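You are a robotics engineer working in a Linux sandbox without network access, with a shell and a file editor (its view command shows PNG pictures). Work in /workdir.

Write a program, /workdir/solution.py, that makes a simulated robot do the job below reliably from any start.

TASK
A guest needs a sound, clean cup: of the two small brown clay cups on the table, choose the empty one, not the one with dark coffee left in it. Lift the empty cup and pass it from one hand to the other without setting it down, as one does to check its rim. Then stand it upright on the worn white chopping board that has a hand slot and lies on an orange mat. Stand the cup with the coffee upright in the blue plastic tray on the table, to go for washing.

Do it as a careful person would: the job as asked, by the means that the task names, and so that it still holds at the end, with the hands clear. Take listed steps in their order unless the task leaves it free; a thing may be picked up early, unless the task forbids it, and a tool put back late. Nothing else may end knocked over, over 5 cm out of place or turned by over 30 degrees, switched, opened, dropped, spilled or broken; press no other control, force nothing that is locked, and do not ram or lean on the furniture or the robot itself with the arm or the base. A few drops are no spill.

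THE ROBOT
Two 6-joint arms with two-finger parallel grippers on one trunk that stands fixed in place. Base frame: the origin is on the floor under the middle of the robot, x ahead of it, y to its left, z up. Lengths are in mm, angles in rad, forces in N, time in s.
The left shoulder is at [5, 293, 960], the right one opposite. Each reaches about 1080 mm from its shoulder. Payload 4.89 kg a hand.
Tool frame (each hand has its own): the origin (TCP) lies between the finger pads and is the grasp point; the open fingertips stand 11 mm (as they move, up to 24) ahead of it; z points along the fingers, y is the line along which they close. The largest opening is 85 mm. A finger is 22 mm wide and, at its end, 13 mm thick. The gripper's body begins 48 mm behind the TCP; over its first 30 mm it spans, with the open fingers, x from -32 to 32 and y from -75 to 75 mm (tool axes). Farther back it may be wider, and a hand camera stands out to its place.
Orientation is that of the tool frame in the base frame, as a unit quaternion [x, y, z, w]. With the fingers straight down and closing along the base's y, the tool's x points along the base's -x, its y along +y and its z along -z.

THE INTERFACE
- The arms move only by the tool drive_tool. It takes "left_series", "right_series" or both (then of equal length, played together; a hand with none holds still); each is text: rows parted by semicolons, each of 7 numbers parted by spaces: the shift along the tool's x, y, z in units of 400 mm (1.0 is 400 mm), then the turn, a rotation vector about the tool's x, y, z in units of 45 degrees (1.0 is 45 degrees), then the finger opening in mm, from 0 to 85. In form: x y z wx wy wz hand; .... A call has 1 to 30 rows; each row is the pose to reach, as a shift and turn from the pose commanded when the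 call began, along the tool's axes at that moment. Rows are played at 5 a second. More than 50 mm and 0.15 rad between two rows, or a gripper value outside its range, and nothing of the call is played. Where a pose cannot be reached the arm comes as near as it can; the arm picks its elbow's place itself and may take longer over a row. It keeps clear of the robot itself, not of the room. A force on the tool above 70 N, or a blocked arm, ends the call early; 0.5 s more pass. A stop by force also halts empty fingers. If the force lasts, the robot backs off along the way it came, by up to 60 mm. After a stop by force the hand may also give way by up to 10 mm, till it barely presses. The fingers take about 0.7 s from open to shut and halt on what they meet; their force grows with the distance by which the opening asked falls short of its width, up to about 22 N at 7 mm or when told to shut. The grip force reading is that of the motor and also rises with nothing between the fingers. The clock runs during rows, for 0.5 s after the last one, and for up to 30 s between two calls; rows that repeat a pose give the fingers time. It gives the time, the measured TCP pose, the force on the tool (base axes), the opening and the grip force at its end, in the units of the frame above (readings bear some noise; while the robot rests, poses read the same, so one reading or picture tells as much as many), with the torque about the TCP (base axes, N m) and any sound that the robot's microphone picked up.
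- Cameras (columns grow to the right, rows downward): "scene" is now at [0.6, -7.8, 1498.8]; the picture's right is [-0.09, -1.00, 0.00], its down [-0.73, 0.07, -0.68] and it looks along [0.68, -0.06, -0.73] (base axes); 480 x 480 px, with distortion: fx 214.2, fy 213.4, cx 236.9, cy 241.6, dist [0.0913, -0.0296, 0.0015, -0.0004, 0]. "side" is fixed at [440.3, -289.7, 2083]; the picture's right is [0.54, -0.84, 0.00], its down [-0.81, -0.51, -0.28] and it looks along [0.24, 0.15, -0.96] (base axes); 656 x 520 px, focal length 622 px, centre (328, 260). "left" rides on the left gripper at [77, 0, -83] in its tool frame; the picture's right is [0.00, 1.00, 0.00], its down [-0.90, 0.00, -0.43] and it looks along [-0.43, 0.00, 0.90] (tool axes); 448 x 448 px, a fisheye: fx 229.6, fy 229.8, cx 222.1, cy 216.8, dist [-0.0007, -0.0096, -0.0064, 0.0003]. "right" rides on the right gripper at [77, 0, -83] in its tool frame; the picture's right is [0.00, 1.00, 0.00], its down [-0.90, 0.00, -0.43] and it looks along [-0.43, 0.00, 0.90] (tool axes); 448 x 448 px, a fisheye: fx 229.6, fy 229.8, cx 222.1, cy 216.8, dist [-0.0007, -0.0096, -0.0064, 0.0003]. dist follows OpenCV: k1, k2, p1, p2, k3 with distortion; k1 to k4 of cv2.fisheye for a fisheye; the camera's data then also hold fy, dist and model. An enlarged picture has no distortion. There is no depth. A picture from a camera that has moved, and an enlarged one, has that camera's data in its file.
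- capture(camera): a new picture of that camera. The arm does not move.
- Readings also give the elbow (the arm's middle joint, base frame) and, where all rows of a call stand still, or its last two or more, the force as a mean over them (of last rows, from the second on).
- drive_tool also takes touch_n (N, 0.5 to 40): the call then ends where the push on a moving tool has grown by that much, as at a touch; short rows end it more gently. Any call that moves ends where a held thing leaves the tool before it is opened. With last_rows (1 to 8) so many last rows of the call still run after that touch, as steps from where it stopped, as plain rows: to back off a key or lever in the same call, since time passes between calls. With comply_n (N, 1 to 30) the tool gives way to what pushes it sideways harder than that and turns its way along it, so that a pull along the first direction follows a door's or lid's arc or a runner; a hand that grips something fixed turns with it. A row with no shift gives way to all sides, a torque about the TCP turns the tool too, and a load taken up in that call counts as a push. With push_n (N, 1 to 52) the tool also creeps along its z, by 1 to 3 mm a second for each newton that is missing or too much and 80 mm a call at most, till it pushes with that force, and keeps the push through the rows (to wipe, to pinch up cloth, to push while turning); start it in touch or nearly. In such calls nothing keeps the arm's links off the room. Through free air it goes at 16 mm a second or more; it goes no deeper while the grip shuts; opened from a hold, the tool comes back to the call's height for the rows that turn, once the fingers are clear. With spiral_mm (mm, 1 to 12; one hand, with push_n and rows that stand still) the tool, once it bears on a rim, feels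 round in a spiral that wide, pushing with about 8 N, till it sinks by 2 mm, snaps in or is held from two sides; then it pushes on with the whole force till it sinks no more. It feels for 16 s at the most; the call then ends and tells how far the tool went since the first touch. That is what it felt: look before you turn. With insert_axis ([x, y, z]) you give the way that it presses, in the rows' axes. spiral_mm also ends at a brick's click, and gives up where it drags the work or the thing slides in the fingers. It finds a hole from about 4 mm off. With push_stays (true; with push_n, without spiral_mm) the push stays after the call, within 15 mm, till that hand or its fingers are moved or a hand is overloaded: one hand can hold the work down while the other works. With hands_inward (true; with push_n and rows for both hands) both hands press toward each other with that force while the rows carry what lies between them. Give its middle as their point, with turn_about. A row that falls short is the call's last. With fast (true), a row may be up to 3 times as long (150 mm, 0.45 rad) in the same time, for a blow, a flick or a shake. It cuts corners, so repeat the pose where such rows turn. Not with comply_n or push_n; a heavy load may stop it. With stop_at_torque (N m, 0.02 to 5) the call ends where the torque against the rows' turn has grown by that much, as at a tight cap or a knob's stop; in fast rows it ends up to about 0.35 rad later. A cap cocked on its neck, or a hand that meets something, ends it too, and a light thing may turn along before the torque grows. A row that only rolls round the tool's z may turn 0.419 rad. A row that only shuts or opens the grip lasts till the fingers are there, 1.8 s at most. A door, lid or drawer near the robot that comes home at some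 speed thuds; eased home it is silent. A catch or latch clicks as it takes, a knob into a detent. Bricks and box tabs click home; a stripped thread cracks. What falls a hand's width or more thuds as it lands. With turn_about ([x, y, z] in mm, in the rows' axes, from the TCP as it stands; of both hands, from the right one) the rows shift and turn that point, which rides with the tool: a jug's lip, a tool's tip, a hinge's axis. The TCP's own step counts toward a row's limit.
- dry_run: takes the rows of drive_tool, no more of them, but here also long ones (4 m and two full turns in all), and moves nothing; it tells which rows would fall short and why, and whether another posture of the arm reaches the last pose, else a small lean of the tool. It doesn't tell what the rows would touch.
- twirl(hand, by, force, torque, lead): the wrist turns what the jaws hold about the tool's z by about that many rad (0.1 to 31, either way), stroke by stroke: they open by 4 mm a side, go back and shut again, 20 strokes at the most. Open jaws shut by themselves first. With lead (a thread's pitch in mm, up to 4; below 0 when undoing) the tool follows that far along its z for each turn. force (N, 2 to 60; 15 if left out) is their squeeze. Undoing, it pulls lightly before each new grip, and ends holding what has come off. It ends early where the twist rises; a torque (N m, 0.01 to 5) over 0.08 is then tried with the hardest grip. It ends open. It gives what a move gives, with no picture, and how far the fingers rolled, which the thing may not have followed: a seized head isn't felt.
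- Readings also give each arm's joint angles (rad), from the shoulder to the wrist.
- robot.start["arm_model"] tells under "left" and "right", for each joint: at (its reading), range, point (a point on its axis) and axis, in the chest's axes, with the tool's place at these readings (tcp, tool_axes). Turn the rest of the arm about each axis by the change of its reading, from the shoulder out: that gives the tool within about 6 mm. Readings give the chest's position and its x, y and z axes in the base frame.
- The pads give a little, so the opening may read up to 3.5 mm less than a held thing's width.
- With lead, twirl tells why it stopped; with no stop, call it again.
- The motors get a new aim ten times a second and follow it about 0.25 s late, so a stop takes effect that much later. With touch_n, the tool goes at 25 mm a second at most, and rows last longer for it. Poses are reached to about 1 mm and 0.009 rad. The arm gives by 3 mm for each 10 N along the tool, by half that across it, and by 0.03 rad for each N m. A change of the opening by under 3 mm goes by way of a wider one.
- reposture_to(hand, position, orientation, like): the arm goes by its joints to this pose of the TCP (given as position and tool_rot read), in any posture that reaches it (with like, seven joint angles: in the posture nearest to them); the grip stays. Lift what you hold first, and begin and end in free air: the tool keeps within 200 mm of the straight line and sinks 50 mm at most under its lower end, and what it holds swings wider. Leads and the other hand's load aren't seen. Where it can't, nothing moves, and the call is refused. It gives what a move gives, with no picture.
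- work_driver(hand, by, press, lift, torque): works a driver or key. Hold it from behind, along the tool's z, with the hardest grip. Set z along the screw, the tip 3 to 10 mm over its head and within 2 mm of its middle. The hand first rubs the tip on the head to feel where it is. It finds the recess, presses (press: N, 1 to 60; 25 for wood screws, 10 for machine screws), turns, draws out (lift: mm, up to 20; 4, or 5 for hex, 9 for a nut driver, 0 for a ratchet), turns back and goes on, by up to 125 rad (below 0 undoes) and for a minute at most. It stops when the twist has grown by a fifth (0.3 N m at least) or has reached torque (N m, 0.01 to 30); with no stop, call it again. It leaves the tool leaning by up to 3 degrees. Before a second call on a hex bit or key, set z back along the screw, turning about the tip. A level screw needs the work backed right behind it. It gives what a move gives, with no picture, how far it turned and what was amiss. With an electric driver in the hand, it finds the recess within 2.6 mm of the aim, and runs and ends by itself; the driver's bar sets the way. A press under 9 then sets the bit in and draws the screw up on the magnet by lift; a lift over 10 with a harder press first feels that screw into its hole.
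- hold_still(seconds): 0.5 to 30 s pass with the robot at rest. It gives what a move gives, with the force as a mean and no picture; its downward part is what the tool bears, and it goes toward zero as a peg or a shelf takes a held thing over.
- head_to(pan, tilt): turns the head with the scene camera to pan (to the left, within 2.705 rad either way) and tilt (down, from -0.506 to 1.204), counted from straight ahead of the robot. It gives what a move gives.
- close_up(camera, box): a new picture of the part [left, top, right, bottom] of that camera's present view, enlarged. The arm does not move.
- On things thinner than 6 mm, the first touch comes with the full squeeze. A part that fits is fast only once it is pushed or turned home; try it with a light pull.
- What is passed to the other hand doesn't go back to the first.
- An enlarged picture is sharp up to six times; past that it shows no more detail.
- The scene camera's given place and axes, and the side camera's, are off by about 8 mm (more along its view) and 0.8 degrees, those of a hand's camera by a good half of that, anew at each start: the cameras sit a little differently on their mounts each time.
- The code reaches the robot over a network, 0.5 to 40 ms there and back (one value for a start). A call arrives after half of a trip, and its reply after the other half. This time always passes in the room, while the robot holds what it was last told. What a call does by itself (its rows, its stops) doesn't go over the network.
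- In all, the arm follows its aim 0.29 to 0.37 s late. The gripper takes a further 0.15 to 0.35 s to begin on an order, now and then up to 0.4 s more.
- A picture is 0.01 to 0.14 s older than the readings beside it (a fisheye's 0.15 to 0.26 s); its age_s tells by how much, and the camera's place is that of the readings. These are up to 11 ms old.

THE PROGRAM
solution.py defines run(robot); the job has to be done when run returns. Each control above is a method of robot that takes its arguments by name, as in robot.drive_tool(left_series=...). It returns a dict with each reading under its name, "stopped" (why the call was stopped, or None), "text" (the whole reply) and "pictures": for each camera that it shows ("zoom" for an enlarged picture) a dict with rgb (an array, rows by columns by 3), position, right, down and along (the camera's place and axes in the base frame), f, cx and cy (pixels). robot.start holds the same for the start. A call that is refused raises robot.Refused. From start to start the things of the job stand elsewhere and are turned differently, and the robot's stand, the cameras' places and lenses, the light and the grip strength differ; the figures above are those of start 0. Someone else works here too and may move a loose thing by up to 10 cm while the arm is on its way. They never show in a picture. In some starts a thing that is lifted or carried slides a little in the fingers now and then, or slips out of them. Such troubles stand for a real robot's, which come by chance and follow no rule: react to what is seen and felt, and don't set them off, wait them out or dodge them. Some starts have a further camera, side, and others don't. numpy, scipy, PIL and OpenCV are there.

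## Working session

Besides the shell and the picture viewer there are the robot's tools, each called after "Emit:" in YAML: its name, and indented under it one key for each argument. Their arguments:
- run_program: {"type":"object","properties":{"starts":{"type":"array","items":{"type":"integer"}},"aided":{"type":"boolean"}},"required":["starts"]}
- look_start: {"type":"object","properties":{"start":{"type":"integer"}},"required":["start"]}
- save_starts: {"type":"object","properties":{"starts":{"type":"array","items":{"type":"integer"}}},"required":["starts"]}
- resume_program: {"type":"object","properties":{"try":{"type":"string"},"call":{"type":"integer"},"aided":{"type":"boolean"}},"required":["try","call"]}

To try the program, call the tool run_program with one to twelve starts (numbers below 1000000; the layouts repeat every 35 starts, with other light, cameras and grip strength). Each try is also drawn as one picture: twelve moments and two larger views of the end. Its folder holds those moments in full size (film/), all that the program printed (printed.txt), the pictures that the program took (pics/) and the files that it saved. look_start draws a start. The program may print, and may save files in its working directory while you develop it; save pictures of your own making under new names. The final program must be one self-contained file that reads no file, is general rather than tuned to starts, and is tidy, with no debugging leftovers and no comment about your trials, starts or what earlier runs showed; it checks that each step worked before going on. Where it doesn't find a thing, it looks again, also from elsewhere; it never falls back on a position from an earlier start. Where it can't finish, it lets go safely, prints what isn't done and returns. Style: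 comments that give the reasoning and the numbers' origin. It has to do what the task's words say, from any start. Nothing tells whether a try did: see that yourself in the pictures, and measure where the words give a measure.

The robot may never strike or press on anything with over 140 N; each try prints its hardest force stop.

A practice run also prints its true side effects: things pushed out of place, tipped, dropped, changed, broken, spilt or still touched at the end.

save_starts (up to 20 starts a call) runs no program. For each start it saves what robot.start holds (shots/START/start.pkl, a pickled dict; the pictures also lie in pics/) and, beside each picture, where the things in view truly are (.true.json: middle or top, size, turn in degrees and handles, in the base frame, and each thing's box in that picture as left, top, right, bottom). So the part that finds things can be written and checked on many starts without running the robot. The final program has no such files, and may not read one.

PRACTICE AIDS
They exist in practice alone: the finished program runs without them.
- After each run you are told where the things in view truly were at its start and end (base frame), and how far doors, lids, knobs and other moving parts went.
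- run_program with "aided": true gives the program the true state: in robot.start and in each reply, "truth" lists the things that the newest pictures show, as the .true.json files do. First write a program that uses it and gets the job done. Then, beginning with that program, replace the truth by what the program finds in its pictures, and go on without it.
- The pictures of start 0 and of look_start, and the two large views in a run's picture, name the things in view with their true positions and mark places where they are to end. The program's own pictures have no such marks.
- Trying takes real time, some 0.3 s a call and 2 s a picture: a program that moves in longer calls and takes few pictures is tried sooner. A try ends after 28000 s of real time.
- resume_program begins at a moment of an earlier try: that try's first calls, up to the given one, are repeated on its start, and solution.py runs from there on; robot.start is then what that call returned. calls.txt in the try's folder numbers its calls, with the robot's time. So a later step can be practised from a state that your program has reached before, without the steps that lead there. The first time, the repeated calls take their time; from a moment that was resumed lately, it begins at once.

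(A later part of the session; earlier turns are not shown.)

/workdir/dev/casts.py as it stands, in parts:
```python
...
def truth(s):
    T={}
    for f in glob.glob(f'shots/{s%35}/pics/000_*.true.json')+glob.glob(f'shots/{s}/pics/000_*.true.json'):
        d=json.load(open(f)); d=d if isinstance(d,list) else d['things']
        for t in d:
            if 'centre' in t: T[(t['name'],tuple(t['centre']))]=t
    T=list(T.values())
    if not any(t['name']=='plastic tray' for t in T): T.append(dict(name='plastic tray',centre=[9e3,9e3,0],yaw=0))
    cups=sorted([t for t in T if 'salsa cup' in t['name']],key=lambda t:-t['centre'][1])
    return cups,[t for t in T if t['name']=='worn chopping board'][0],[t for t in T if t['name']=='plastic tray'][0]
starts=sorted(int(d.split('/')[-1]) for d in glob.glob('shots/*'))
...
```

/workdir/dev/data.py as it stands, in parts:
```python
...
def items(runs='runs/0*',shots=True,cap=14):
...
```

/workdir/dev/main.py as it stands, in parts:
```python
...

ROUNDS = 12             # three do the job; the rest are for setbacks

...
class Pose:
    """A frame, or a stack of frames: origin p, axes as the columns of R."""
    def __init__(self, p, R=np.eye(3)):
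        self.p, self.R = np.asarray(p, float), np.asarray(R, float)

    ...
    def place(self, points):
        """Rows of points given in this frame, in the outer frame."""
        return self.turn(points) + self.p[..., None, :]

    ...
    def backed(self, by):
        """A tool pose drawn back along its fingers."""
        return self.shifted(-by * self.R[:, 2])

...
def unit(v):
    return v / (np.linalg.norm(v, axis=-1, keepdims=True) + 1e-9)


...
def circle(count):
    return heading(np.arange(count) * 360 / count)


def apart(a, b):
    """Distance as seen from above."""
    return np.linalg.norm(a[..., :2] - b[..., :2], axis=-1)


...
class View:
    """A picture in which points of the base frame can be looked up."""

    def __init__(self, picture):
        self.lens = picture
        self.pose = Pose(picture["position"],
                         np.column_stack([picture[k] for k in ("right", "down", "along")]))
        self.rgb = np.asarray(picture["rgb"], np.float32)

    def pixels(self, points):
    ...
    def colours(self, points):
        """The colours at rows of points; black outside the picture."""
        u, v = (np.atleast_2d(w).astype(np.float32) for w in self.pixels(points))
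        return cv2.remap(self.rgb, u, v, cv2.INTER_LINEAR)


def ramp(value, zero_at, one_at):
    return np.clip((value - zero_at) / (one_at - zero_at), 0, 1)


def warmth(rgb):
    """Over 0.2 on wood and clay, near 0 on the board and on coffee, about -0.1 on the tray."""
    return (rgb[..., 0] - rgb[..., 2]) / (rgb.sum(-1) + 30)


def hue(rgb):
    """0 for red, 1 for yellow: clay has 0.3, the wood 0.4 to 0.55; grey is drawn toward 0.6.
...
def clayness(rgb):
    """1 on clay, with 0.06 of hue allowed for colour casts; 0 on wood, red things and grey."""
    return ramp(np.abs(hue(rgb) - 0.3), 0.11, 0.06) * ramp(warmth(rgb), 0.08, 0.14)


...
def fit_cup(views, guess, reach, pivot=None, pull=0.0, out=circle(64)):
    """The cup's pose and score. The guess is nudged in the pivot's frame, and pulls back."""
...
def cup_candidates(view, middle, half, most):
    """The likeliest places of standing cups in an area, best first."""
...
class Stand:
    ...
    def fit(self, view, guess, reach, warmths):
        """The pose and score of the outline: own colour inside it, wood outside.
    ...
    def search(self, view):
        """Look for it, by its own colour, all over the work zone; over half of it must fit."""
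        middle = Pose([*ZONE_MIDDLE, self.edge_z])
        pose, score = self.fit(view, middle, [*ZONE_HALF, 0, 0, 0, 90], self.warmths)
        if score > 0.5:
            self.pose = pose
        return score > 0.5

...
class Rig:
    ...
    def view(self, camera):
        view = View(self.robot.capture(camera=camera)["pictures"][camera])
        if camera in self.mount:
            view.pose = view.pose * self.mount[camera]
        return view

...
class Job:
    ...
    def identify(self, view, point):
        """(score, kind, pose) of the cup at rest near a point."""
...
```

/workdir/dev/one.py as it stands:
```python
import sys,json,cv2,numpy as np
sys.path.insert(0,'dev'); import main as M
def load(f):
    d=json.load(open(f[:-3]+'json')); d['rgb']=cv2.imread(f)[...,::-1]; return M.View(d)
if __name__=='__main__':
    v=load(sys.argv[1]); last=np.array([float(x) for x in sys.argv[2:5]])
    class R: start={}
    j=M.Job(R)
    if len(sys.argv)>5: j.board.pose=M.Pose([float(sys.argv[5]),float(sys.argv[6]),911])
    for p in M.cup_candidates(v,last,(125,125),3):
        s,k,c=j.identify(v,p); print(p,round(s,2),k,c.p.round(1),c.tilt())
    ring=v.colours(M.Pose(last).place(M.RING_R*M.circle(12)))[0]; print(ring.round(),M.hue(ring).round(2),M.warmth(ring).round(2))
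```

```bash
cd /workdir; python3 - <<'E'
import glob,json
for s in sorted(int(d.split('/')[-1]) for d in glob.glob('shots/*')):
    N=set()
    for f in glob.glob(f'shots/{s}/pics/000_*.true.json'):
        d=json.load(open(f)); d=d if isinstance(d,list) else d['things']
        N|={(t['name'],'centre' in t) for t in d}
    if ('worn chopping board',True) not in N: print(s,[n for n in N if 'board' in n[0]], end='; ')
E
```

```text
4 [('worn chopping board', False)]; 18 [('worn chopping board', False)]; 20 [('worn chopping board', False)]; 21 [('worn chopping board', False)]; 26 [('worn chopping board', False)]; 112 [('worn chopping board', False)]; 122 [('worn chopping board', False)]; 128 [('worn chopping board', False)]; 129 [('worn chopping board', False)]; 131 [('worn chopping board', False)]; 133 [('worn chopping board', False)]; 141 [('worn chopping board', False)]; 149 [('worn chopping board', False)]; 151 [('worn chopping board', False)]; 153 [('worn chopping board', False)]; 156 [('worn chopping board', False)]; 158 [('worn chopping board', False)]; 160 [('worn chopping board', False)]; 167 [('worn chopping board', False)]; 
```

```bash
cd /workdir; python3 - <<'E'
s=open('dev/casts.py').read()
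s=s.replace("            if 'centre' in t: T","            if 'top' in t and t['name']=='worn chopping board': t['centre']=t['top']\n            if 'centre' in t: T")
open('dev/casts.py','w').write(s)
E
python3 dev/casts.py
```

```text
scene board 120 max [161. 174. 213. 245. 254.] warm [-0.041  0.045  0.064  0.082  0.119] hue [0.5  0.56 0.64 0.72 1.  ] warmest [9462  153  141] coolest [130 115 120] bright [149  37  18] dark [ 32 112 155]
scene tray 120 max [169. 189. 223. 253. 255.] warm [-0.188 -0.099 -0.083 -0.052 -0.013] hue [0.   0.   0.   0.   0.23] warmest [ 134 9462  110] coolest [130 115 147] bright [ 37 134 149] dark [112   7  32]
scene wood 120 max [125. 145. 178. 204. 211.] warm [0.302 0.356 0.377 0.4   0.406] hue [0.42 0.46 0.48 0.51 0.6 ] warmest [ 139 9462  174] coolest [130 115 170] bright [149 134  37] dark [ 32 112 130]
scene clay 120 max [ 46.  53.  69.  90. 100.] warm [0.257 0.3   0.381 0.415 0.454] hue [0.23 0.27 0.3  0.33 0.35] warmest [9462  153   20] coolest [120   2 156] bright [101   2 149] dark [ 32 112  34]
left board 120 max [194. 226. 254. 255. 255.] warm [-0.041 -0.002  0.011  0.05   0.073] hue [0.   0.54 0.68 0.94 1.  ] warmest [112 138   7] coolest [104 139 177] bright [162  22  23] dark [107 167 119]
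left tray 109 max [210. 228. 255. 255. 255.] warm [-0.103 -0.057 -0.014  0.002  0.016] hue [0.   0.   0.56 0.68 0.75] warmest [ 18  38 156] coolest [119 115 112] bright [9462  133  122] dark [112 119  28]
left wood 120 max [164. 195. 233. 252. 254.] warm [0.296 0.305 0.352 0.385 0.399] hue [0.41 0.45 0.5  0.55 0.6 ] warmest [ 10 173 138] coolest [153 151 126] bright [153 151 133] dark [  2 177 119]
left body 120 max [19. 23. 35. 46. 61.] warm [-0.029  0.021  0.045  0.071  0.082] hue [0.   0.31 0.41 0.54 0.6 ] warmest [116 150 102] coolest [139 104  22] bright [ 107  159 3152] dark [115  17  32]
right board 111 max [192. 223. 255. 255. 255.] warm [-0.011 -0.     0.02   0.051  0.065] hue [0.59 0.6  0.7  0.88 1.  ] warmest [112 119 138] coolest [162 134 137] bright [167 177  39] dark [115 119 132]
right tray 120 max [202. 221. 255. 255. 255.] warm [-0.094 -0.064 -0.021  0.     0.004] hue [0.   0.   0.32 0.61 0.76] warmest [ 136  109 3152] coolest [115 112 119] bright [156 113   2] dark [115 119  26]
right wood 120 max [165. 200. 234. 252. 253.] warm [0.325 0.34  0.374 0.398 0.414] hue [0.47 0.49 0.51 0.55 0.63] warmest [164 112 138] coolest [146  31 151] bright [146 151  31] dark [115 119  26]
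right body 120 max [ 12.  23.  32.  43. 148.] warm [0.008 0.018 0.045 0.066 0.251] hue [0.29 0.33 0.45 0.54 0.64] warmest [100 168 167] coolest [ 34  38 170] bright [100 152  31] dark [119  26   9]
```

```bash
cd /workdir; python3 - <<'E'
import cv2,numpy as np,pickle
S=[130,115,134,9462,112]
rows=[]
for cam in ('scene','left','right'):
    r=[]
    for s in S:
        im=cv2.resize(cv2.imread(f'shots/{s}/pics/000_{cam}.png'),(300,300),interpolation=cv2.INTER_AREA); cv2.putText(im,f'{s}',(3,14),0,.5,(0,255,0),1); r.append(im)
    rows.append(np.hstack(r))
cv2.imwrite('dev/m.png',np.vstack(rows))
np.set_printoptions(precision=3,suppress=True,linewidth=200)
o=pickle.load(open('dev/casts.pkl','rb'))
for s in S+[0,1,2,120,153]:
    r=o[s,'scene']; print(s,{k:(v.round(),(v/v[1]).round(2)[[0,2]]) for k,v in r.items()})
a=np.array([[r['board'][0]/r['board'][1],r['board'][2]/r['board'][1],r['wood'][0]/r['wood'][1],r['wood'][2]/r['wood'][1]] for (s,c),r in o.items() if c=='scene'])
print(np.median(a,0),a.std(0)); print(np.corrcoef(a.T))
E
```

```text
130 {'board': (array([150., 172., 171.], dtype=float32), array([0.87, 1.  ], dtype=float32)), 'tray': (array([120., 163., 221.], dtype=float32), array([0.74, 1.35], dtype=float32)), 'wood': (array([125.,  91.,  39.], dtype=float32), array([1.37, 0.43], dtype=float32)), 'clay': (array([47., 24., 12.], dtype=float32), array([1.98, 0.52], dtype=float32))}
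115 {'board': (array([167., 174., 162.], dtype=float32), array([0.96, 0.93], dtype=float32)), 'tray': (array([135., 166., 210.], dtype=float32), array([0.81, 1.26], dtype=float32)), 'wood': (array([143.,  94.,  39.], dtype=float32), array([1.52, 0.41], dtype=float32)), 'clay': (array([63., 32., 19.], dtype=float32), array([1.94, 0.59], dtype=float32))}
134 {'board': (array([236., 219., 195.], dtype=float32), array([1.08, 0.89], dtype=float32)), 'tray': (array([229., 233., 239.], dtype=float32), array([0.98, 1.02], dtype=float32)), 'wood': (array([211., 128.,  51.], dtype=float32), array([1.64, 0.4 ], dtype=float32)), 'clay': (array([100.,  44.,  22.], dtype=float32), array([2.27, 0.5 ], dtype=float32))}
9462 {'board': (array([233., 197., 159.], dtype=float32), array([1.18, 0.81], dtype=float32)), 'tray': (array([196., 192., 206.], dtype=float32), array([1.02, 1.07], dtype=float32)), 'wood': (array([200., 110.,  45.], dtype=float32), array([1.82, 0.41], dtype=float32)), 'clay': (array([76., 28., 10.], dtype=float32), array([2.71, 0.37], dtype=float32))}
112 {'board': (array([167., 151., 129.], dtype=float32), array([1.11, 0.85], dtype=float32)), 'tray': (array([134., 144., 169.], dtype=float32), array([0.93, 1.17], dtype=float32)), 'wood': (array([142.,  82.,  29.], dtype=float32), array([1.73, 0.35], dtype=float32)), 'clay': (array([47., 18.,  6.], dtype=float32), array([2.64, 0.35], dtype=float32))}
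0 {'board': (array([239., 219., 186.], dtype=float32), array([1.09, 0.85], dtype=float32)), 'tray': (array([202., 214., 243.], dtype=float32), array([0.94, 1.14], dtype=float32)), 'wood': (array([199., 118.,  50.], dtype=float32), array([1.68, 0.42], dtype=float32)), 'clay': (array([76., 33., 15.], dtype=float32), array([2.34, 0.45], dtype=float32))}
1 {'board': (array([240., 226., 200.], dtype=float32), array([1.06, 0.88], dtype=float32)), 'tray': (array([187., 208., 245.], dtype=float32), array([0.9 , 1.18], dtype=float32)), 'wood': (array([198., 119.,  52.], dtype=float32), array([1.66, 0.43], dtype=float32)), 'clay': (array([75., 32., 14.], dtype=float32), array([2.33, 0.45], dtype=float32))}
2 {'board': (array([220., 204., 180.], dtype=float32), array([1.08, 0.88], dtype=float32)), 'tray': (array([182., 195., 232.], dtype=float32), array([0.93, 1.19], dtype=float32)), 'wood': (array([182., 109.,  43.], dtype=float32), array([1.67, 0.4 ], dtype=float32)), 'clay': (array([89., 48., 36.], dtype=float32), array([1.85, 0.75], dtype=float32))}
120 {'board': (array([216., 216., 194.], dtype=float32), array([1. , 0.9], dtype=float32)), 'tray': (array([179., 210., 250.], dtype=float32), array([0.85, 1.19], dtype=float32)), 'wood': (array([184., 119.,  49.], dtype=float32), array([1.54, 0.41], dtype=float32)), 'clay': (array([81., 47., 32.], dtype=float32), array([1.7 , 0.67], dtype=float32))}
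153 {'board': (array([210., 177., 147.], dtype=float32), array([1.18, 0.83], dtype=float32)), 'tray': (array([170., 173., 199.], dtype=float32), array([0.98, 1.15], dtype=float32)), 'wood': (array([176.,  97.,  42.], dtype=float32), array([1.82, 0.43], dtype=float32)), 'clay': (array([64., 24.,  9.], dtype=float32), array([2.7 , 0.36], dtype=float32))}
[1.069 0.874 1.662 0.4  ] [0.034 0.021 0.053 0.021]
[[ 1.    -0.802  0.935 -0.144]
 [-0.802  1.    -0.725  0.213]
 [ 0.935 -0.725  1.    -0.249]
 [-0.144  0.213 -0.249  1.   ]]
```

View /workdir/dev/m.png

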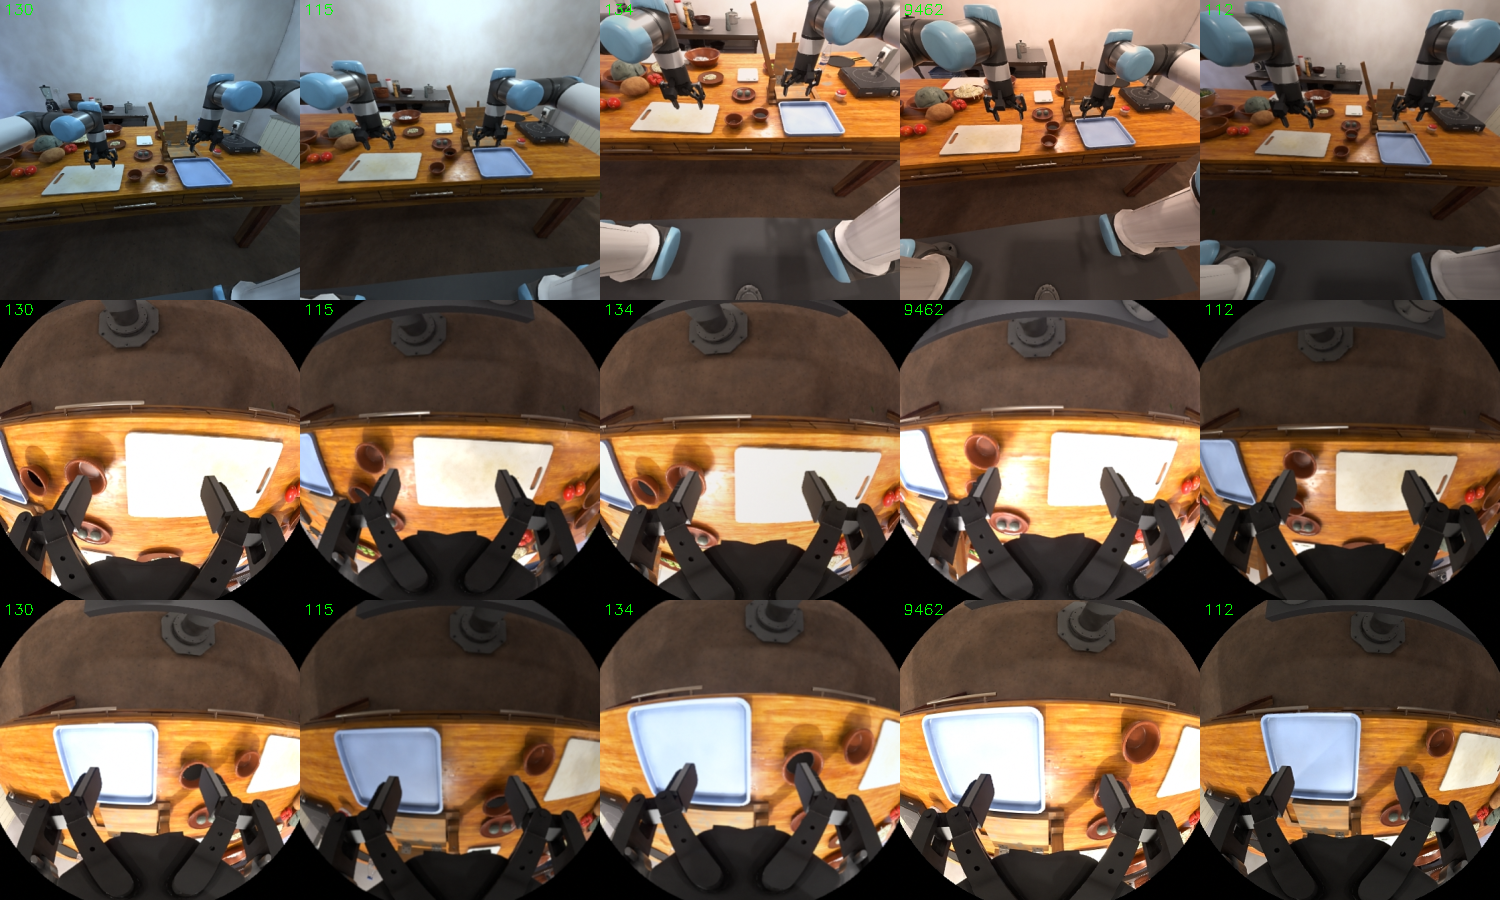

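```bash
cd /workdir; cat > dev/b2.py <<'E'
# stand search + cup scores in the start pictures
import sys,pickle; sys.path.insert(0,'dev')
from casts import *
from multiprocessing import Pool
class R: start={}
def job(s):
    st=pickle.load(open(f'shots/{s}/start.pkl','rb')); cups,b,t=truth(s); j=M.Job(R); v=M.View(st['pictures']['scene']); r=[s]
    if hasattr(M,'white_balance'): v.rgb=v.rgb*M.white_balance(v)
    for stand,tt in ((j.board,b),(j.tray,t)):
        pose,score=stand.fit(v,M.Pose([*M.ZONE_MIDDLE,stand.edge_z]),[*M.ZONE_HALF,0,0,0,90],stand.warmths)
        r+=[score,M.apart(pose.p,np.array(tt['centre']))]
    return r
if __name__=='__main__':
    a=np.array(Pool(2).map(job,starts))
    for n,c in (('board',1),('tray',3)):
        i=np.argsort(a[:,c])[:7]; print(n,[(int(x[0]),round(float(x[c]),2),int(x[c+1])) for x in a[i]]); print('   far',[(int(x[0]),round(float(x[c]),2),int(x[c+1])) for x in a if x[c+1]>60])
E
time python3 dev/b2.py
cat > /tmp/t.py <<'E'
import sys; sys.path.insert(0,'dev')
from one import *
np.set_printoptions(precision=2,suppress=True,linewidth=200)
v=load('runs/019_start3152/pics/068_left.png')
cup,s=M.fit_cup([v],M.Pose([761,422,960]),[14,14,14,0,0,0]); print(cup.p,s)
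out=M.circle(16); ring=cup.place(M.RING_R*out); ray=M.unit(ring-v.pose.p); ac=M.unit(np.cross(ray,np.cross(M.UP,out)))
i=v.colours(ring+(3.2-2.6)*ac)[0]; o=v.colours(ring+(3.2+2.6)*ac)[0]
print(np.c_[i.round(),M.hue(i),M.clayness(i),o.round(),M.hue(o)])
im=v.rgb[130:280,110:260].astype(np.uint8); cv2.imwrite('dev/m.png',cv2.resize(im[...,::-1],(600,600),interpolation=cv2.INTER_NEAREST))
E
python3 /tmp/t.py
```

```text
board [(130, 0.24, 26), (124, 0.63, 28), (13, 0.64, 19), (131, 0.67, 45), (142, 0.67, 46), (156, 0.67, 59), (157, 0.67, 28)]
   far []
tray [(9462, 0.28, 27), (134, 0.3, 58), (124, 0.53, 12), (27, 0.53, 20), (20, 0.55, 22), (157, 0.56, 0), (15, 0.57, 24)]
   far [(156, 0.59, 70)]
[761.89 420.9  949.47] 0.3953715
[[220.   200.   187.     0.44   0.   223.   204.   190.     0.47]
 [254.   155.    96.     0.39   0.35 250.   230.   194.     0.64]
 [255.   184.   117.     0.49   0.   255.   255.   248.     0.72]
 [255.   168.   105.     0.43   0.   254.   253.   253.     0.58]
 [254.   153.    99.     0.37   0.86 251.   224.   171.     0.65]
 [245.   138.    84.     0.36   1.   255.   255.   218.     0.88]
 [250.   155.    93.     0.41   0.07 255.   255.   249.     0.7 ]
 [253.   188.   131.     0.48   0.   254.   255.   243.     0.8 ]
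 [248.   199.   144.     0.54   0.   254.   254.   253.     0.64]
 [255.   224.   162.     0.66   0.   255.   254.   248.     0.68]
 [255.   175.   108.     0.47   0.   255.   251.   229.     0.74]
 [250.   144.    87.     0.37   0.87 250.   227.   188.     0.63]
 [218.   117.    71.     0.33   1.   250.   213.   166.     0.56]
 [204.   107.    64.     0.32   1.   246.   209.   163.     0.57]
 [210.   110.    66.     0.32   1.   249.   218.   170.     0.61]
 [204.   105.    64.     0.31   1.   252.   246.   201.     0.81]]
real	0m24.819s
user	0m41.846s
sys	0m5.896s
```

```bash
cd /workdir; cat dev/handlook.py | head -50; ls runs/01[3-8]_*/*.pkl | wc -l; python3 - <<'E'
import pickle,glob,collections
c=collections.Counter()
for f in glob.glob('runs/01[3-7]_*/p*.pkl'):
    p,s=pickle.load(open(f,'rb')); c[(s['cam'] if s['cam'] in('scene','zoom') else 'hand',tuple(s['where']))]+=1
print(c)
E
```

```text
import sys,glob,pickle,json,numpy as np
from multiprocessing import Pool
exec(open('dev/main.py').read())
class R: pass
def one(a):
    s,cam=a
    st=pickle.load(open(f'shots/{s}/start.pkl','rb')); r=R(); r.start=st; job=Job(r)
    T=json.load(open(glob.glob(f'shots/{s}/pics/*scene.true.json')[0])); T=T if isinstance(T,list) else [v for v in T.values() if isinstance(v,list)][0]
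    for f in glob.glob(f'shots/{s}/pics/*.true.json'):
        t=json.load(open(f)); t=t if isinstance(t,list) else [v for v in t.values() if isinstance(v,list)][0]; T=T+t
    cups=np.array([t['centre'] for t in T if 'cup' in t['name'] and 'centre' in t])
    v=View(st['pictures'][cam]); tool=job.rig.tool(cam); v.pose=v.pose*mount_error(v,tool)[0]; out=[]
    for p in cup_candidates(v,tool.p+[150,0,0],(330,330),5):
        sc,k,c=job.identify(v,p); d=c.p-v.pose.p
        out.append((s,cam,round(float(sc),2),k,bool(apart(cups,c.p).min()<25),c.p[:2].round().tolist(),round(float(np.degrees(np.arctan2(-d[2],np.hypot(*d[:2])))))))
    return out
if __name__=='__main__':
    with Pool(2) as P: D=sum(P.map(one,[(s,c) for s in range(40) for c in SIDE]),[])
    print('false',*sorted([d for d in D if not d[4]],key=lambda d:-d[2])[:10],sep='\n')
    print('true',np.percentile([d[2] for d in D if d[4] and d[3]],[0,10,25,50,90]))
2229
Counter({('hand', ('deliver',)): 389, ('zoom', ('survey',)): 367, ('hand', ('hand_over',)): 294, ('hand', ('survey',)): 267, ('hand', ('pick', 'approach', 'sight')): 211, ('scene', ('survey',)): 142, ('hand', ('pick',)): 87, ('hand', ('calibrate',)): 84, ('hand', ('deliver', 'sight')): 84})
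```

```bash
cd /workdir; cat > dev/stress.py <<'E'
import sys,glob,pickle,importlib,numpy as np
sys.path.insert(0,'dev')
from multiprocessing import Pool
M=importlib.import_module(sys.argv[1]); STEP=int(sys.argv[2]) if len(sys.argv)>2 else 4
G=dict(plain=(1,1,1),cool=(.82,1,1.145),warm=(1.1,1,.93),bright=(1.3,)*3,glare=(1.55,)*3,dark=(.7,)*3)
if len(sys.argv)>3: G={k:G[k] for k in sys.argv[3].split(',')}
class R: start={}
def one(f):
    p,s=pickle.load(open(f,'rb')); cam=s['cam']; w=s['where']
    mode='zoom' if cam=='zoom' else 'sight' if 'sight' in w else 'grip' if w and w[-1] in('deliver','hand_over','pick') else None
    if not mode: return []
    T=[t for t in s['truth'] if 'cup' in t['name'] and 'centre' in t]; out=[]
    if not T: return []
    C=np.array([t['centre'] for t in T])
    for g,gain in G.items():
        q=dict(p); q['rgb']=np.clip(p['rgb']*np.array(gain),0,255); v=M.View(q); j=M.Job(R)
        if cam in s['mount']: v.pose=v.pose*M.Pose(*s['mount'][cam])
        if mode=='grip':
            if cam not in s['held']: return []
            tool=M.Pose(s[cam+'_position'],M.Rotation.from_quat(s[cam+'_tool_rot']).as_matrix()); held=M.Pose(*s['held'][cam])
            x,y,_=held.place(M.RING_R*M.circle(64)).T
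            o=dict(pivot=tool.backed(-12),out=M.circle(64)[(x>18)|(np.abs(y)>60)],pull=.05); cup=tool*held
            stay=M.fit_cup([v],cup,[3,3,4,2,2,0],**o)[1]; mv,sc=M.fit_cup([v],cup,[14,3,28,30,35,0],**o)
            if sc>stay+.05: cup=mv
            out.append((mode,g,f,True,max(stay,sc),None,np.linalg.norm(C-(cup.p-23*cup.R[:,2]),axis=1).min()))
            continue
        j.board.pose=M.Pose([0,0,0]); 
        if mode=='zoom':
            e=v.pose.p; a=v.pose.R[:,2]; u=np.array([(p['rgb'].shape[1]/2-p['cx'])/p['f'],(p['rgb'].shape[0]/2-p['cy'])/p['f'],1]); a=v.pose.R@u
            pts=[e+a*(952-e[2])/a[2]]; near=60
        else:
            tool=np.array(s[cam+'_position']); last=min(s['cups'].values(),key=lambda c:M.apart(c,tool)); pts=M.cup_candidates(v,last,(125,125),3); near=20
            t=T[int(M.apart(C,last).argmin())]
            if t['centre'][2]>933: j.board.pose=M.Pose([*t['centre'][:2],911])
        hit=False
        for pt in pts:
            sc,k,c=j.identify(v,pt); d=M.apart(C,c.p); 
            if mode=='sight' and d.min()<near and M.apart(C[d.argmin()],last)>100: continue
            out.append((mode,g,f,bool(d.min()<near),sc,k,d.min())); hit|=d.min()<near
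        if mode=='sight' and not hit: out.append((mode,g,f,True,0,None,0))
    return out
if __name__=='__main__':
    F=sorted(glob.glob('runs/01[4-7]_*/p*.pkl')+glob.glob('runs/02[3-9]_*/p*.pkl'))[::STEP]
    with Pool(2) as P: D=sum(P.map(one,F,8),[])
    pickle.dump(D,open('/tmp/stress.pkl','wb'))
    base={(d[2]):d[5] for d in D if d[1]=='plain' and d[3]}
    for m in('zoom','sight','grip'):
        for g in G:
            t=[d for d in D if d[0]==m and d[1]==g and d[3]]; fl=sorted(round(float(d[4]),2) for d in D if d[0]==m and d[1]==g and not d[3] and d[5])
            print(m,g,len(t),'true',np.percentile([d[4] for d in t],[0,5,25,50]).round(2),'under',sum(d[4]<(.35 if m=='grip' else .47) for d in t),'err95/max',np.percentile([d[6] for d in t],[95,100]).round(1),'kind flips',sum(d[5]!=base.get(d[2],d[5]) for d in t if d[4]>.47),'false',fl[-3:])
E
time python3 dev/stress.py main 3
```

```text
zoom plain 77 true [0.53 0.59 0.69 0.73] under 0 err95/max [36.7 46.2] kind flips 0 false [0.36, 0.37, 0.38]
zoom cool 77 true [0.21 0.54 0.65 0.7 ] under 3 err95/max [35.6 46.7] kind flips 0 false [0.4, 0.4, 0.4]
zoom warm 77 true [0.37 0.57 0.65 0.71] under 1 err95/max [36.8 46.2] kind flips 0 false [0.35, 0.35, 0.35]
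zoom bright 77 true [0.59 0.61 0.69 0.72] under 0 err95/max [36.3 46.8] kind flips 0 false [0.37, 0.38, 0.38]
zoom glare 77 true [0.44 0.57 0.69 0.73] under 1 err95/max [36.3 46.4] kind flips 0 false [0.37, 0.37, 0.38]
zoom dark 77 true [0.52 0.59 0.67 0.75] under 0 err95/max [35.6 46.1] kind flips 0 false [0.34, 0.34, 0.34]
sight plain 87 true [0.29 0.56 0.69 0.77] under 1 err95/max [4.7 5.8] kind flips 0 false [0.53, 0.57, 0.57]
sight cool 87 true [0.   0.4  0.56 0.67] under 8 err95/max [5.6 9.7] kind flips 0 false [0.39, 0.39, 0.41]
sight warm 87 true [0.41 0.53 0.63 0.72] under 3 err95/max [ 5.4 17. ] kind flips 0 false [0.47, 0.55, 0.63]
sight bright 87 true [0.31 0.53 0.67 0.74] under 2 err95/max [5.2 7.9] kind flips 0 false [0.49, 0.5, 0.56]
sight glare 87 true [0.32 0.44 0.55 0.68] under 9 err95/max [6.1 9.9] kind flips 0 false [0.46, 0.48, 0.48]
sight dark 87 true [0.   0.54 0.66 0.75] under 2 err95/max [5.4 7.2] kind flips 0 false [0.5, 0.52, 0.58]
grip plain 186 true [0.55 0.64 0.73 0.84] under 0 err95/max [5.2 8.6] kind flips 0 false []
grip cool 186 true [0.22 0.52 0.67 0.75] under 2 err95/max [ 4.8 10.6] kind flips 0 false []
grip warm 186 true [0.58 0.63 0.7  0.81] under 0 err95/max [5.  6.8] kind flips 0 false []
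grip bright 186 true [0.55 0.63 0.73 0.84] under 0 err95/max [5.6 9.9] kind flips 0 false []
grip glare 186 true [0.52 0.64 0.73 0.79] under 0 err95/max [ 6.5 10.2] kind flips 0 false []
grip dark 186 true [0.57 0.66 0.72 0.85] under 0 err95/max [5.1 7.5] kind flips 0 false []
real	6m33.823s
user	12m25.859s
sys	0m19.135s
```

```bash
cd /workdir; cat > /tmp/t.py <<'E'
import sys,glob,pickle; sys.path.insert(0,'dev')
import main as M, numpy as np
np.set_printoptions(precision=3,suppress=True,linewidth=200)
def wb(view):
    grid=np.mgrid[-1:1:40j,-1:1:80j].reshape(2,-1).T*M.ZONE_HALF+M.ZONE_MIDDLE
    rgb=view.colours(np.c_[grid,np.full(len(grid),900)])[0]
    ok=(M.warmth(rgb)>0.22)&(rgb[:,0]>0.45*view.rgb[...,0].max())&(rgb[:,0]<0.95*view.rgb[...,0].max())
    wood=rgb[ok]
    gains=np.linspace(.75,1.35,61)[:,None]**np.array([1,0,-.75])
    e=np.abs(np.median(M.hue(wood*gains[:,None]),axis=1)-0.48)
    return gains[e.argmin()],ok.sum()
rows=[]
for d in sorted(glob.glob('runs/01[3-7]_*')):
    R={}
    for f in sorted(glob.glob(d+'/p*.pkl')):
        p,s=pickle.load(open(f,'rb')); cam=s['cam']; v=M.View(p); r=R.setdefault(cam,dict(t=[],n=[],clay=[]))
        if cam in s['mount']: v.pose=v.pose*M.Pose(*s['mount'][cam])
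        if s['where'] in(['calibrate'],['survey']) and cam!='zoom': g,n=wb(v); r['t'].append(g[0]); r['n'].append(n)
        if s['where']==['deliver'] and cam in s['held']:
            tool=M.Pose(s[cam+'_position'],M.Rotation.from_quat(s[cam+'_tool_rot']).as_matrix()); held=M.Pose(*s['held'][cam])
            x=held.place(M.RING_R*M.circle(64))[:,0]; c=v.colours((tool*held).place(M.RING_R*M.circle(64)[x>18]))[0]; r['clay'].append(c[c[:,0]<240])
    for cam in('left','right'):
        r=R[cam]
        if not r['clay']: continue
        c=np.vstack(r['clay']); g=r['t'][0]**np.array([1,0,-.75])
        rows.append([cam=='left',r['t'][0],np.ptp(r['t']),min(r['n']),np.median(M.hue(c)),np.median(M.hue(c*g))])
    print(d[9:],np.array(R['scene']['t'][:3]),end=' ') if np.ptp(R['scene']['t'])>.025 else 0
a=np.array(rows)
for k in(0,1):
    b=a[a[:,0]==k]; print('\n',k,'t',np.percentile(b[:,1],[0,10,50,90,100]),'ptp',np.percentile(b[:,2],[50,100]),'n',b[:,3].min(),'clay',b[:,4].mean(),b[:,4].std(),np.ptp(b[:,4]),'after',b[:,5].mean(),b[:,5].std(),np.ptp(b[:,5]),np.corrcoef(b[:,1],b[:,4])[0,1])
import casts
for cam in('scene','left','right'):
    t=np.array([wb(M.View(pickle.load(open(f'shots/{s}/start.pkl','rb'))['pictures'][cam]))[0][0] for s in casts.starts]); i=np.argsort(t); print(cam,np.percentile(t,[5,50,95]),[(casts.starts[k],t[k].round(2).item()) for k in [*i[:3],*i[-4:]]])
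E
python3 /tmp/t.py
```

```text
start24 [1.01 1.02 1.01] start46 [1.02 0.99 1.01] start23 [1.   0.98 1.  ] 
 0 t [0.84  0.884 0.99  1.07  1.08 ] ptp [0.05 0.12] n 132.0 clay 0.30770343400183175 0.008411527456392896 0.03346937894821167 after 0.31002201171871296 0.008892842046854098 0.04724099318470598 0.523510020527706

 1 t [0.83  0.891 1.03  1.098 1.18 ] ptp [0.06 0.16] n 163.0 clay 0.3146800164665495 0.008648160105097565 0.04683572053909302 after 0.3127077496482369 0.011164788133855038 0.04472370186868463 0.6362845738154408
scene [0.96 1.   1.05] [(153, 0.89), (9462, 0.91), (141, 0.93), (159, 1.06), (120, 1.09), (115, 1.12), (130, 1.24)]
left [0.89 0.98 1.08] [(122, 0.82), (107, 0.88), (116, 0.88), (33, 1.09), (171, 1.09), (11, 1.1), (26, 1.11)]
right [0.91  1.005 1.101] [(168, 0.84), (167, 0.85), (146, 0.89), (170, 1.12), (24, 1.13), (35, 1.13), (162, 1.13)]
```

```bash
cd /workdir; cat > /tmp/t.py <<'E'
import sys,glob,pickle; sys.path.insert(0,'dev')
import main as M, numpy as np
np.set_printoptions(precision=3,suppress=True,linewidth=200)
rows=[]
for d in sorted(glob.glob('runs/01[3-7]_*')):
    R={}
    for f in sorted(glob.glob(d+'/p*.pkl')):
        p,s=pickle.load(open(f,'rb')); cam=s['cam']; v=M.View(p); r=R.setdefault(cam,dict(t=[],clay=[]))
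        if cam in s['mount']: v.pose=v.pose*M.Pose(*s['mount'][cam])
        if s['where'] in(['calibrate'],['survey']) and cam in M.SIDE:
            c=v.rgb[390:440,150:300].reshape(-1,3); c=c[c.max(1)<90].mean(0); r['t'].append([c[0]/c[1],c[2]/c[1]])
        if s['where']==['deliver'] and cam in s['held']:
            tool=M.Pose(s[cam+'_position'],M.Rotation.from_quat(s[cam+'_tool_rot']).as_matrix()); held=M.Pose(*s['held'][cam])
            x=held.place(M.RING_R*M.circle(64))[:,0]; c=v.colours((tool*held).place(M.RING_R*M.circle(64)[x>18]))[0]; r['clay'].append(c[c[:,0]<240])
    for cam in('left','right'):
        r=R[cam]
        if not r['clay']: continue
        c=np.vstack(r['clay']); t=np.array(r['t'])
        rows.append([cam=='left',*t[0],*np.ptp(t,axis=0),np.median(M.hue(c))])
a=np.array(rows)
for k in(0,1):
    b=a[a[:,0]==k]; print(k,b.mean(0),b.std(0),np.corrcoef(b[:,[1,2,5]].T)[2])
E
python3 /tmp/t.py
```

```text
0 [0.    1.109 0.95  0.005 0.004 0.308] [0.    0.039 0.025 0.003 0.002 0.008] [-0.625  0.2    1.   ]
1 [1.    1.144 0.932 0.014 0.004 0.315] [0.    0.042 0.028 0.006 0.002 0.009] [-0.673  0.122  1.   ]
```

```bash
cd /workdir; cat > /tmp/t.py <<'E'
import sys,glob,pickle; sys.path.insert(0,'dev')
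from one import *
np.set_printoptions(precision=3,suppress=True,linewidth=200)
rows=[];ims=[]
class R: start={}
for d in sorted(glob.glob('runs/01[3-79]_*')):
    f=sorted(glob.glob(d+'/pics/*_scene.png'))[1]; v=load(f); j=M.Job(R)
    j.board.search(v); b=np.median(v.colours(j.board.pose.place(M.circle(30)*60))[0],0)
    h,w=v.rgb.shape[:2]; c=v.rgb[-h//16:,w//3:-w//3].reshape(-1,3).mean(0)
    rows.append([c[0]/c[1],c[2]/c[1],b[0]/b[1],b[2]/b[1],M.warmth(b),M.warmth(b/c*c[1]*[1.0,1,1.0])]); ims.append(cv2.resize(v.rgb[-120:],(240,60)))
a=np.array(rows); print(a.mean(0),a.std(0),np.ptp(a,axis=0)); print(np.corrcoef(a[:,:4].T)[:2]); print(a[-1])
ims=ims[:54]; cv2.imwrite('dev/m.png',np.vstack([np.hstack(ims[i:i+6]) for i in range(0,len(ims)//6*6,6)])[...,::-1]*2)
E
python3 /tmp/t.py
```

```text
[1.046 0.985 1.069 0.872 0.064 0.045] [0.038 0.026 0.032 0.02  0.016 0.004] [0.296 0.15  0.244 0.108 0.111 0.025]
[[ 1.    -0.79   0.991 -0.783]
 [-0.79   1.    -0.802  0.988]]
[1.205 0.902 1.199 0.812 0.122 0.031][ WARN:0@11.567] global loadsave.cpp:1063 imwrite_ Unsupported depth image for selected encoder is fallbacked to CV_8U.
```

View /workdir/dev/m.png

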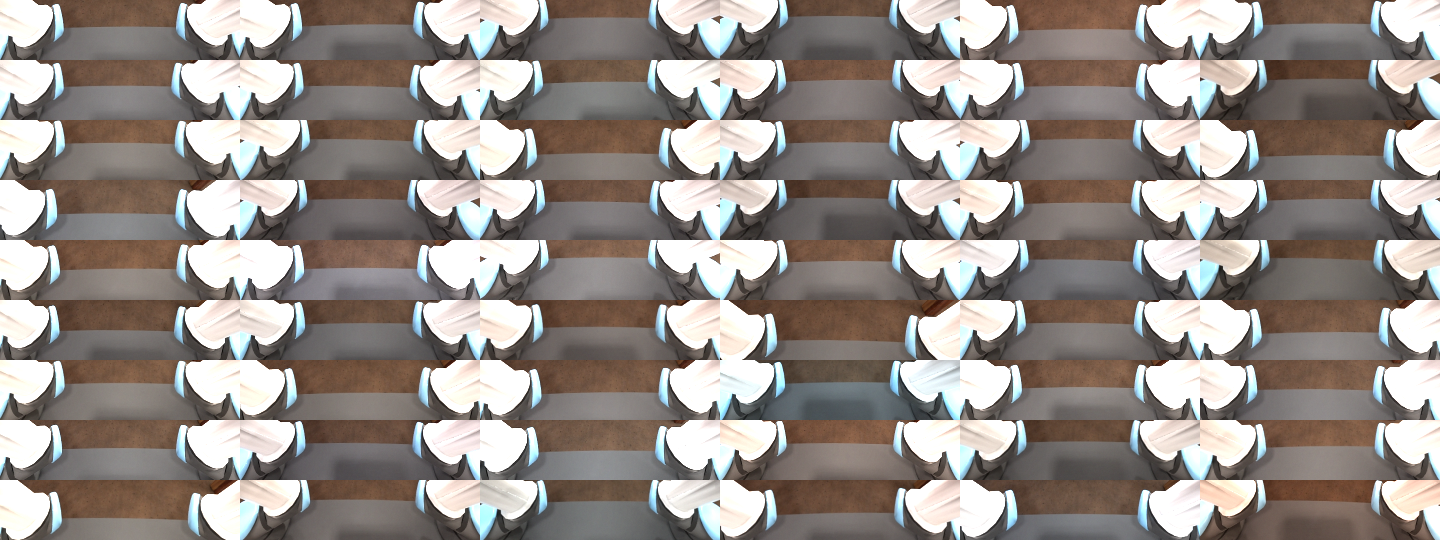

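```bash
cd /workdir; cp dev/main.py dev/main_v2.py; python3 - <<'E'
s=open('dev/main.py').read()
def rep(a,b):
    global s
    assert s.count(a)==1,(s.count(a),a); s=s.replace(a,b)
rep('''    def __init__(self, picture):
        self.lens = picture
        self.pose = Pose(picture["position"],
                         np.column_stack([picture[k] for k in ("right", "down", "along")]))
        self.rgb = np.asarray(picture["rgb"], np.float32)
''','''    def __init__(self, picture, gains=1.0):
        self.lens = picture
        self.pose = Pose(picture["position"],
                         np.column_stack([picture[k] for k in ("right", "down", "along")]))
        rgb = np.array(picture["rgb"], np.float32)
        # In bright light red clips first, which turns clay yellow. Where green isn't near its
        # top too, red is raised toward the wood's 1.7 times green, but by an eighth at most.
        red, green, top = rgb[..., 0], rgb[..., 1], max(rgb[..., 0].max(), 225)
        clipped = ramp(red / top, 0.93, 0.97) * ramp(green / top, 0.9, 0.8)
        red += clipped * np.clip(1.7 * green - red, 0, red * BOOST)
        self.rgb = rgb * np.float32(gains)
''')
rep('''def warmth(rgb):''','''def white_balance(picture, camera):
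    """Gains that undo a camera's colour cast, which may be a fifth in red against green.

    The bottom of each picture shows the robot's own dark grey: its shoulders, or the gripper's
    body, which faces the brown floor and so is a little warmer even in neutral light.
    """
    height, width, _ = picture["rgb"].shape
    grey = picture["rgb"][-height // 24:, width // 3:-width // 3].mean(axis=(0, 1)) + 1
    neutral = [1.045, 1, 0.985] if camera == "scene" else [1.12, 1, 0.945]
    return np.clip(neutral * (grey[1] / grey), 0.7, 1.4)


def warmth(rgb):''')
rep('ROUNDS = 12 ','BOOST = 0.125\nROUNDS = 12 ')
open('dev/main.py','w').write(s)
s=open('dev/stress.py').read()
rep("class R: start={}","import os\nMODES=os.environ.get('MODES','zoom,sight,grip').split(',')\nif 'BOOST' in os.environ: M.BOOST=float(os.environ['BOOST'])\nclass R: start={}")
rep("    if not mode: return []","    if mode not in MODES: return []")
rep("for m in('zoom','sight','grip'):","for m in MODES:")
open('dev/stress.py','w').write(s)
E
cat > /tmp/t.py <<'E'
import sys,glob; sys.path.insert(0,'dev')
from one import *
np.set_printoptions(precision=3,suppress=True,linewidth=200)
for b in (0,.125,.2,.3):
    M.BOOST=b; v=load('runs/019_start3152/pics/068_left.png'); print(b,M.fit_cup([v],M.Pose([761,422,960]),[14,14,14,0,0,0])[1])
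# does a close-up carry the scene picture's cast?
M.BOOST=0
for d in ('runs/019_start9462','runs/017_start47','runs/019_start3152'):
    sc=load(sorted(glob.glob(d+'/pics/*_scene.png'))[1]); z=load(sorted(glob.glob(d+'/pics/*_zoom.png'))[0])
    h,w=z.rgb.shape[:2]; u=np.mgrid[.2*w:.8*w:30j,.2*h:.8*h:30j].reshape(2,-1).T; r=np.c_[(u-[z.lens['cx'],z.lens['cy']])/z.lens['f'],np.ones(len(u))]@z.pose.R.T; P=z.pose.p+900*r
    a,b=sc.colours(P)[0].mean(0),z.colours(P)[0].mean(0); print(a,b,b/a,M.white_balance(sc.lens,'scene'))
G=[]
for d in sorted(glob.glob('runs/01[3-79]_*')):
    G.append([M.white_balance(load(sorted(glob.glob(d+f'/pics/*_{c}.png'))[1]).lens,c) for c in('scene','left','right')])
print(np.percentile(G,[0,50,100],axis=0)[...,[0,2]].reshape(3,-1))
E
python3 /tmp/t.py
for b in 0.125 0.22; do echo BOOST $b; BOOST=$b MODES=sight python3 dev/stress.py main 3 plain,bright,glare; done
```

```text
0 0.3953715
0.125 0.5652667
0.2 0.6335305
0.3 0.8227794
[132.613  78.952  49.248] [155.152  94.257  58.068] [1.17  1.194 1.179] [0.87  1.    1.089]
[118.459  88.93   63.126] [127.148  94.703  65.034] [1.073 1.065 1.03 ] [1.147 1.    0.941]
[155.622  90.411  42.054] [173.737 102.013  46.618] [1.116 1.128 1.109] [0.977 1.    1.023]
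[[0.87  0.937 0.938 0.936 0.959 0.95 ]
 [0.999 0.998 0.996 1.008 1.01  1.002]
 [1.147 1.089 1.111 1.079 1.1   1.056]]
BOOST 0.125
sight plain 87 true [0.29 0.58 0.68 0.77] under 2 err95/max [5. 7.] kind flips 0 false [0.54, 0.56, 0.57]
sight bright 87 true [0.31 0.53 0.67 0.76] under 1 err95/max [5.3 7.1] kind flips 0 false [0.54, 0.55, 0.58]
sight glare 87 true [0.3  0.5  0.64 0.73] under 3 err95/max [5.4 7.3] kind flips 0 false [0.46, 0.49, 0.49]
BOOST 0.22
sight plain 87 true [0.29 0.57 0.67 0.76] under 1 err95/max [5.1 6.6] kind flips 0 false [0.47, 0.51, 0.56]
sight bright 87 true [0.31 0.54 0.66 0.75] under 3 err95/max [5.5 6.7] kind flips 0 false [0.52, 0.54, 0.57]
sight glare 87 true [0.31 0.5  0.66 0.73] under 2 err95/max [4.9 6.2] kind flips 0 false [0.47, 0.48, 0.51]
```

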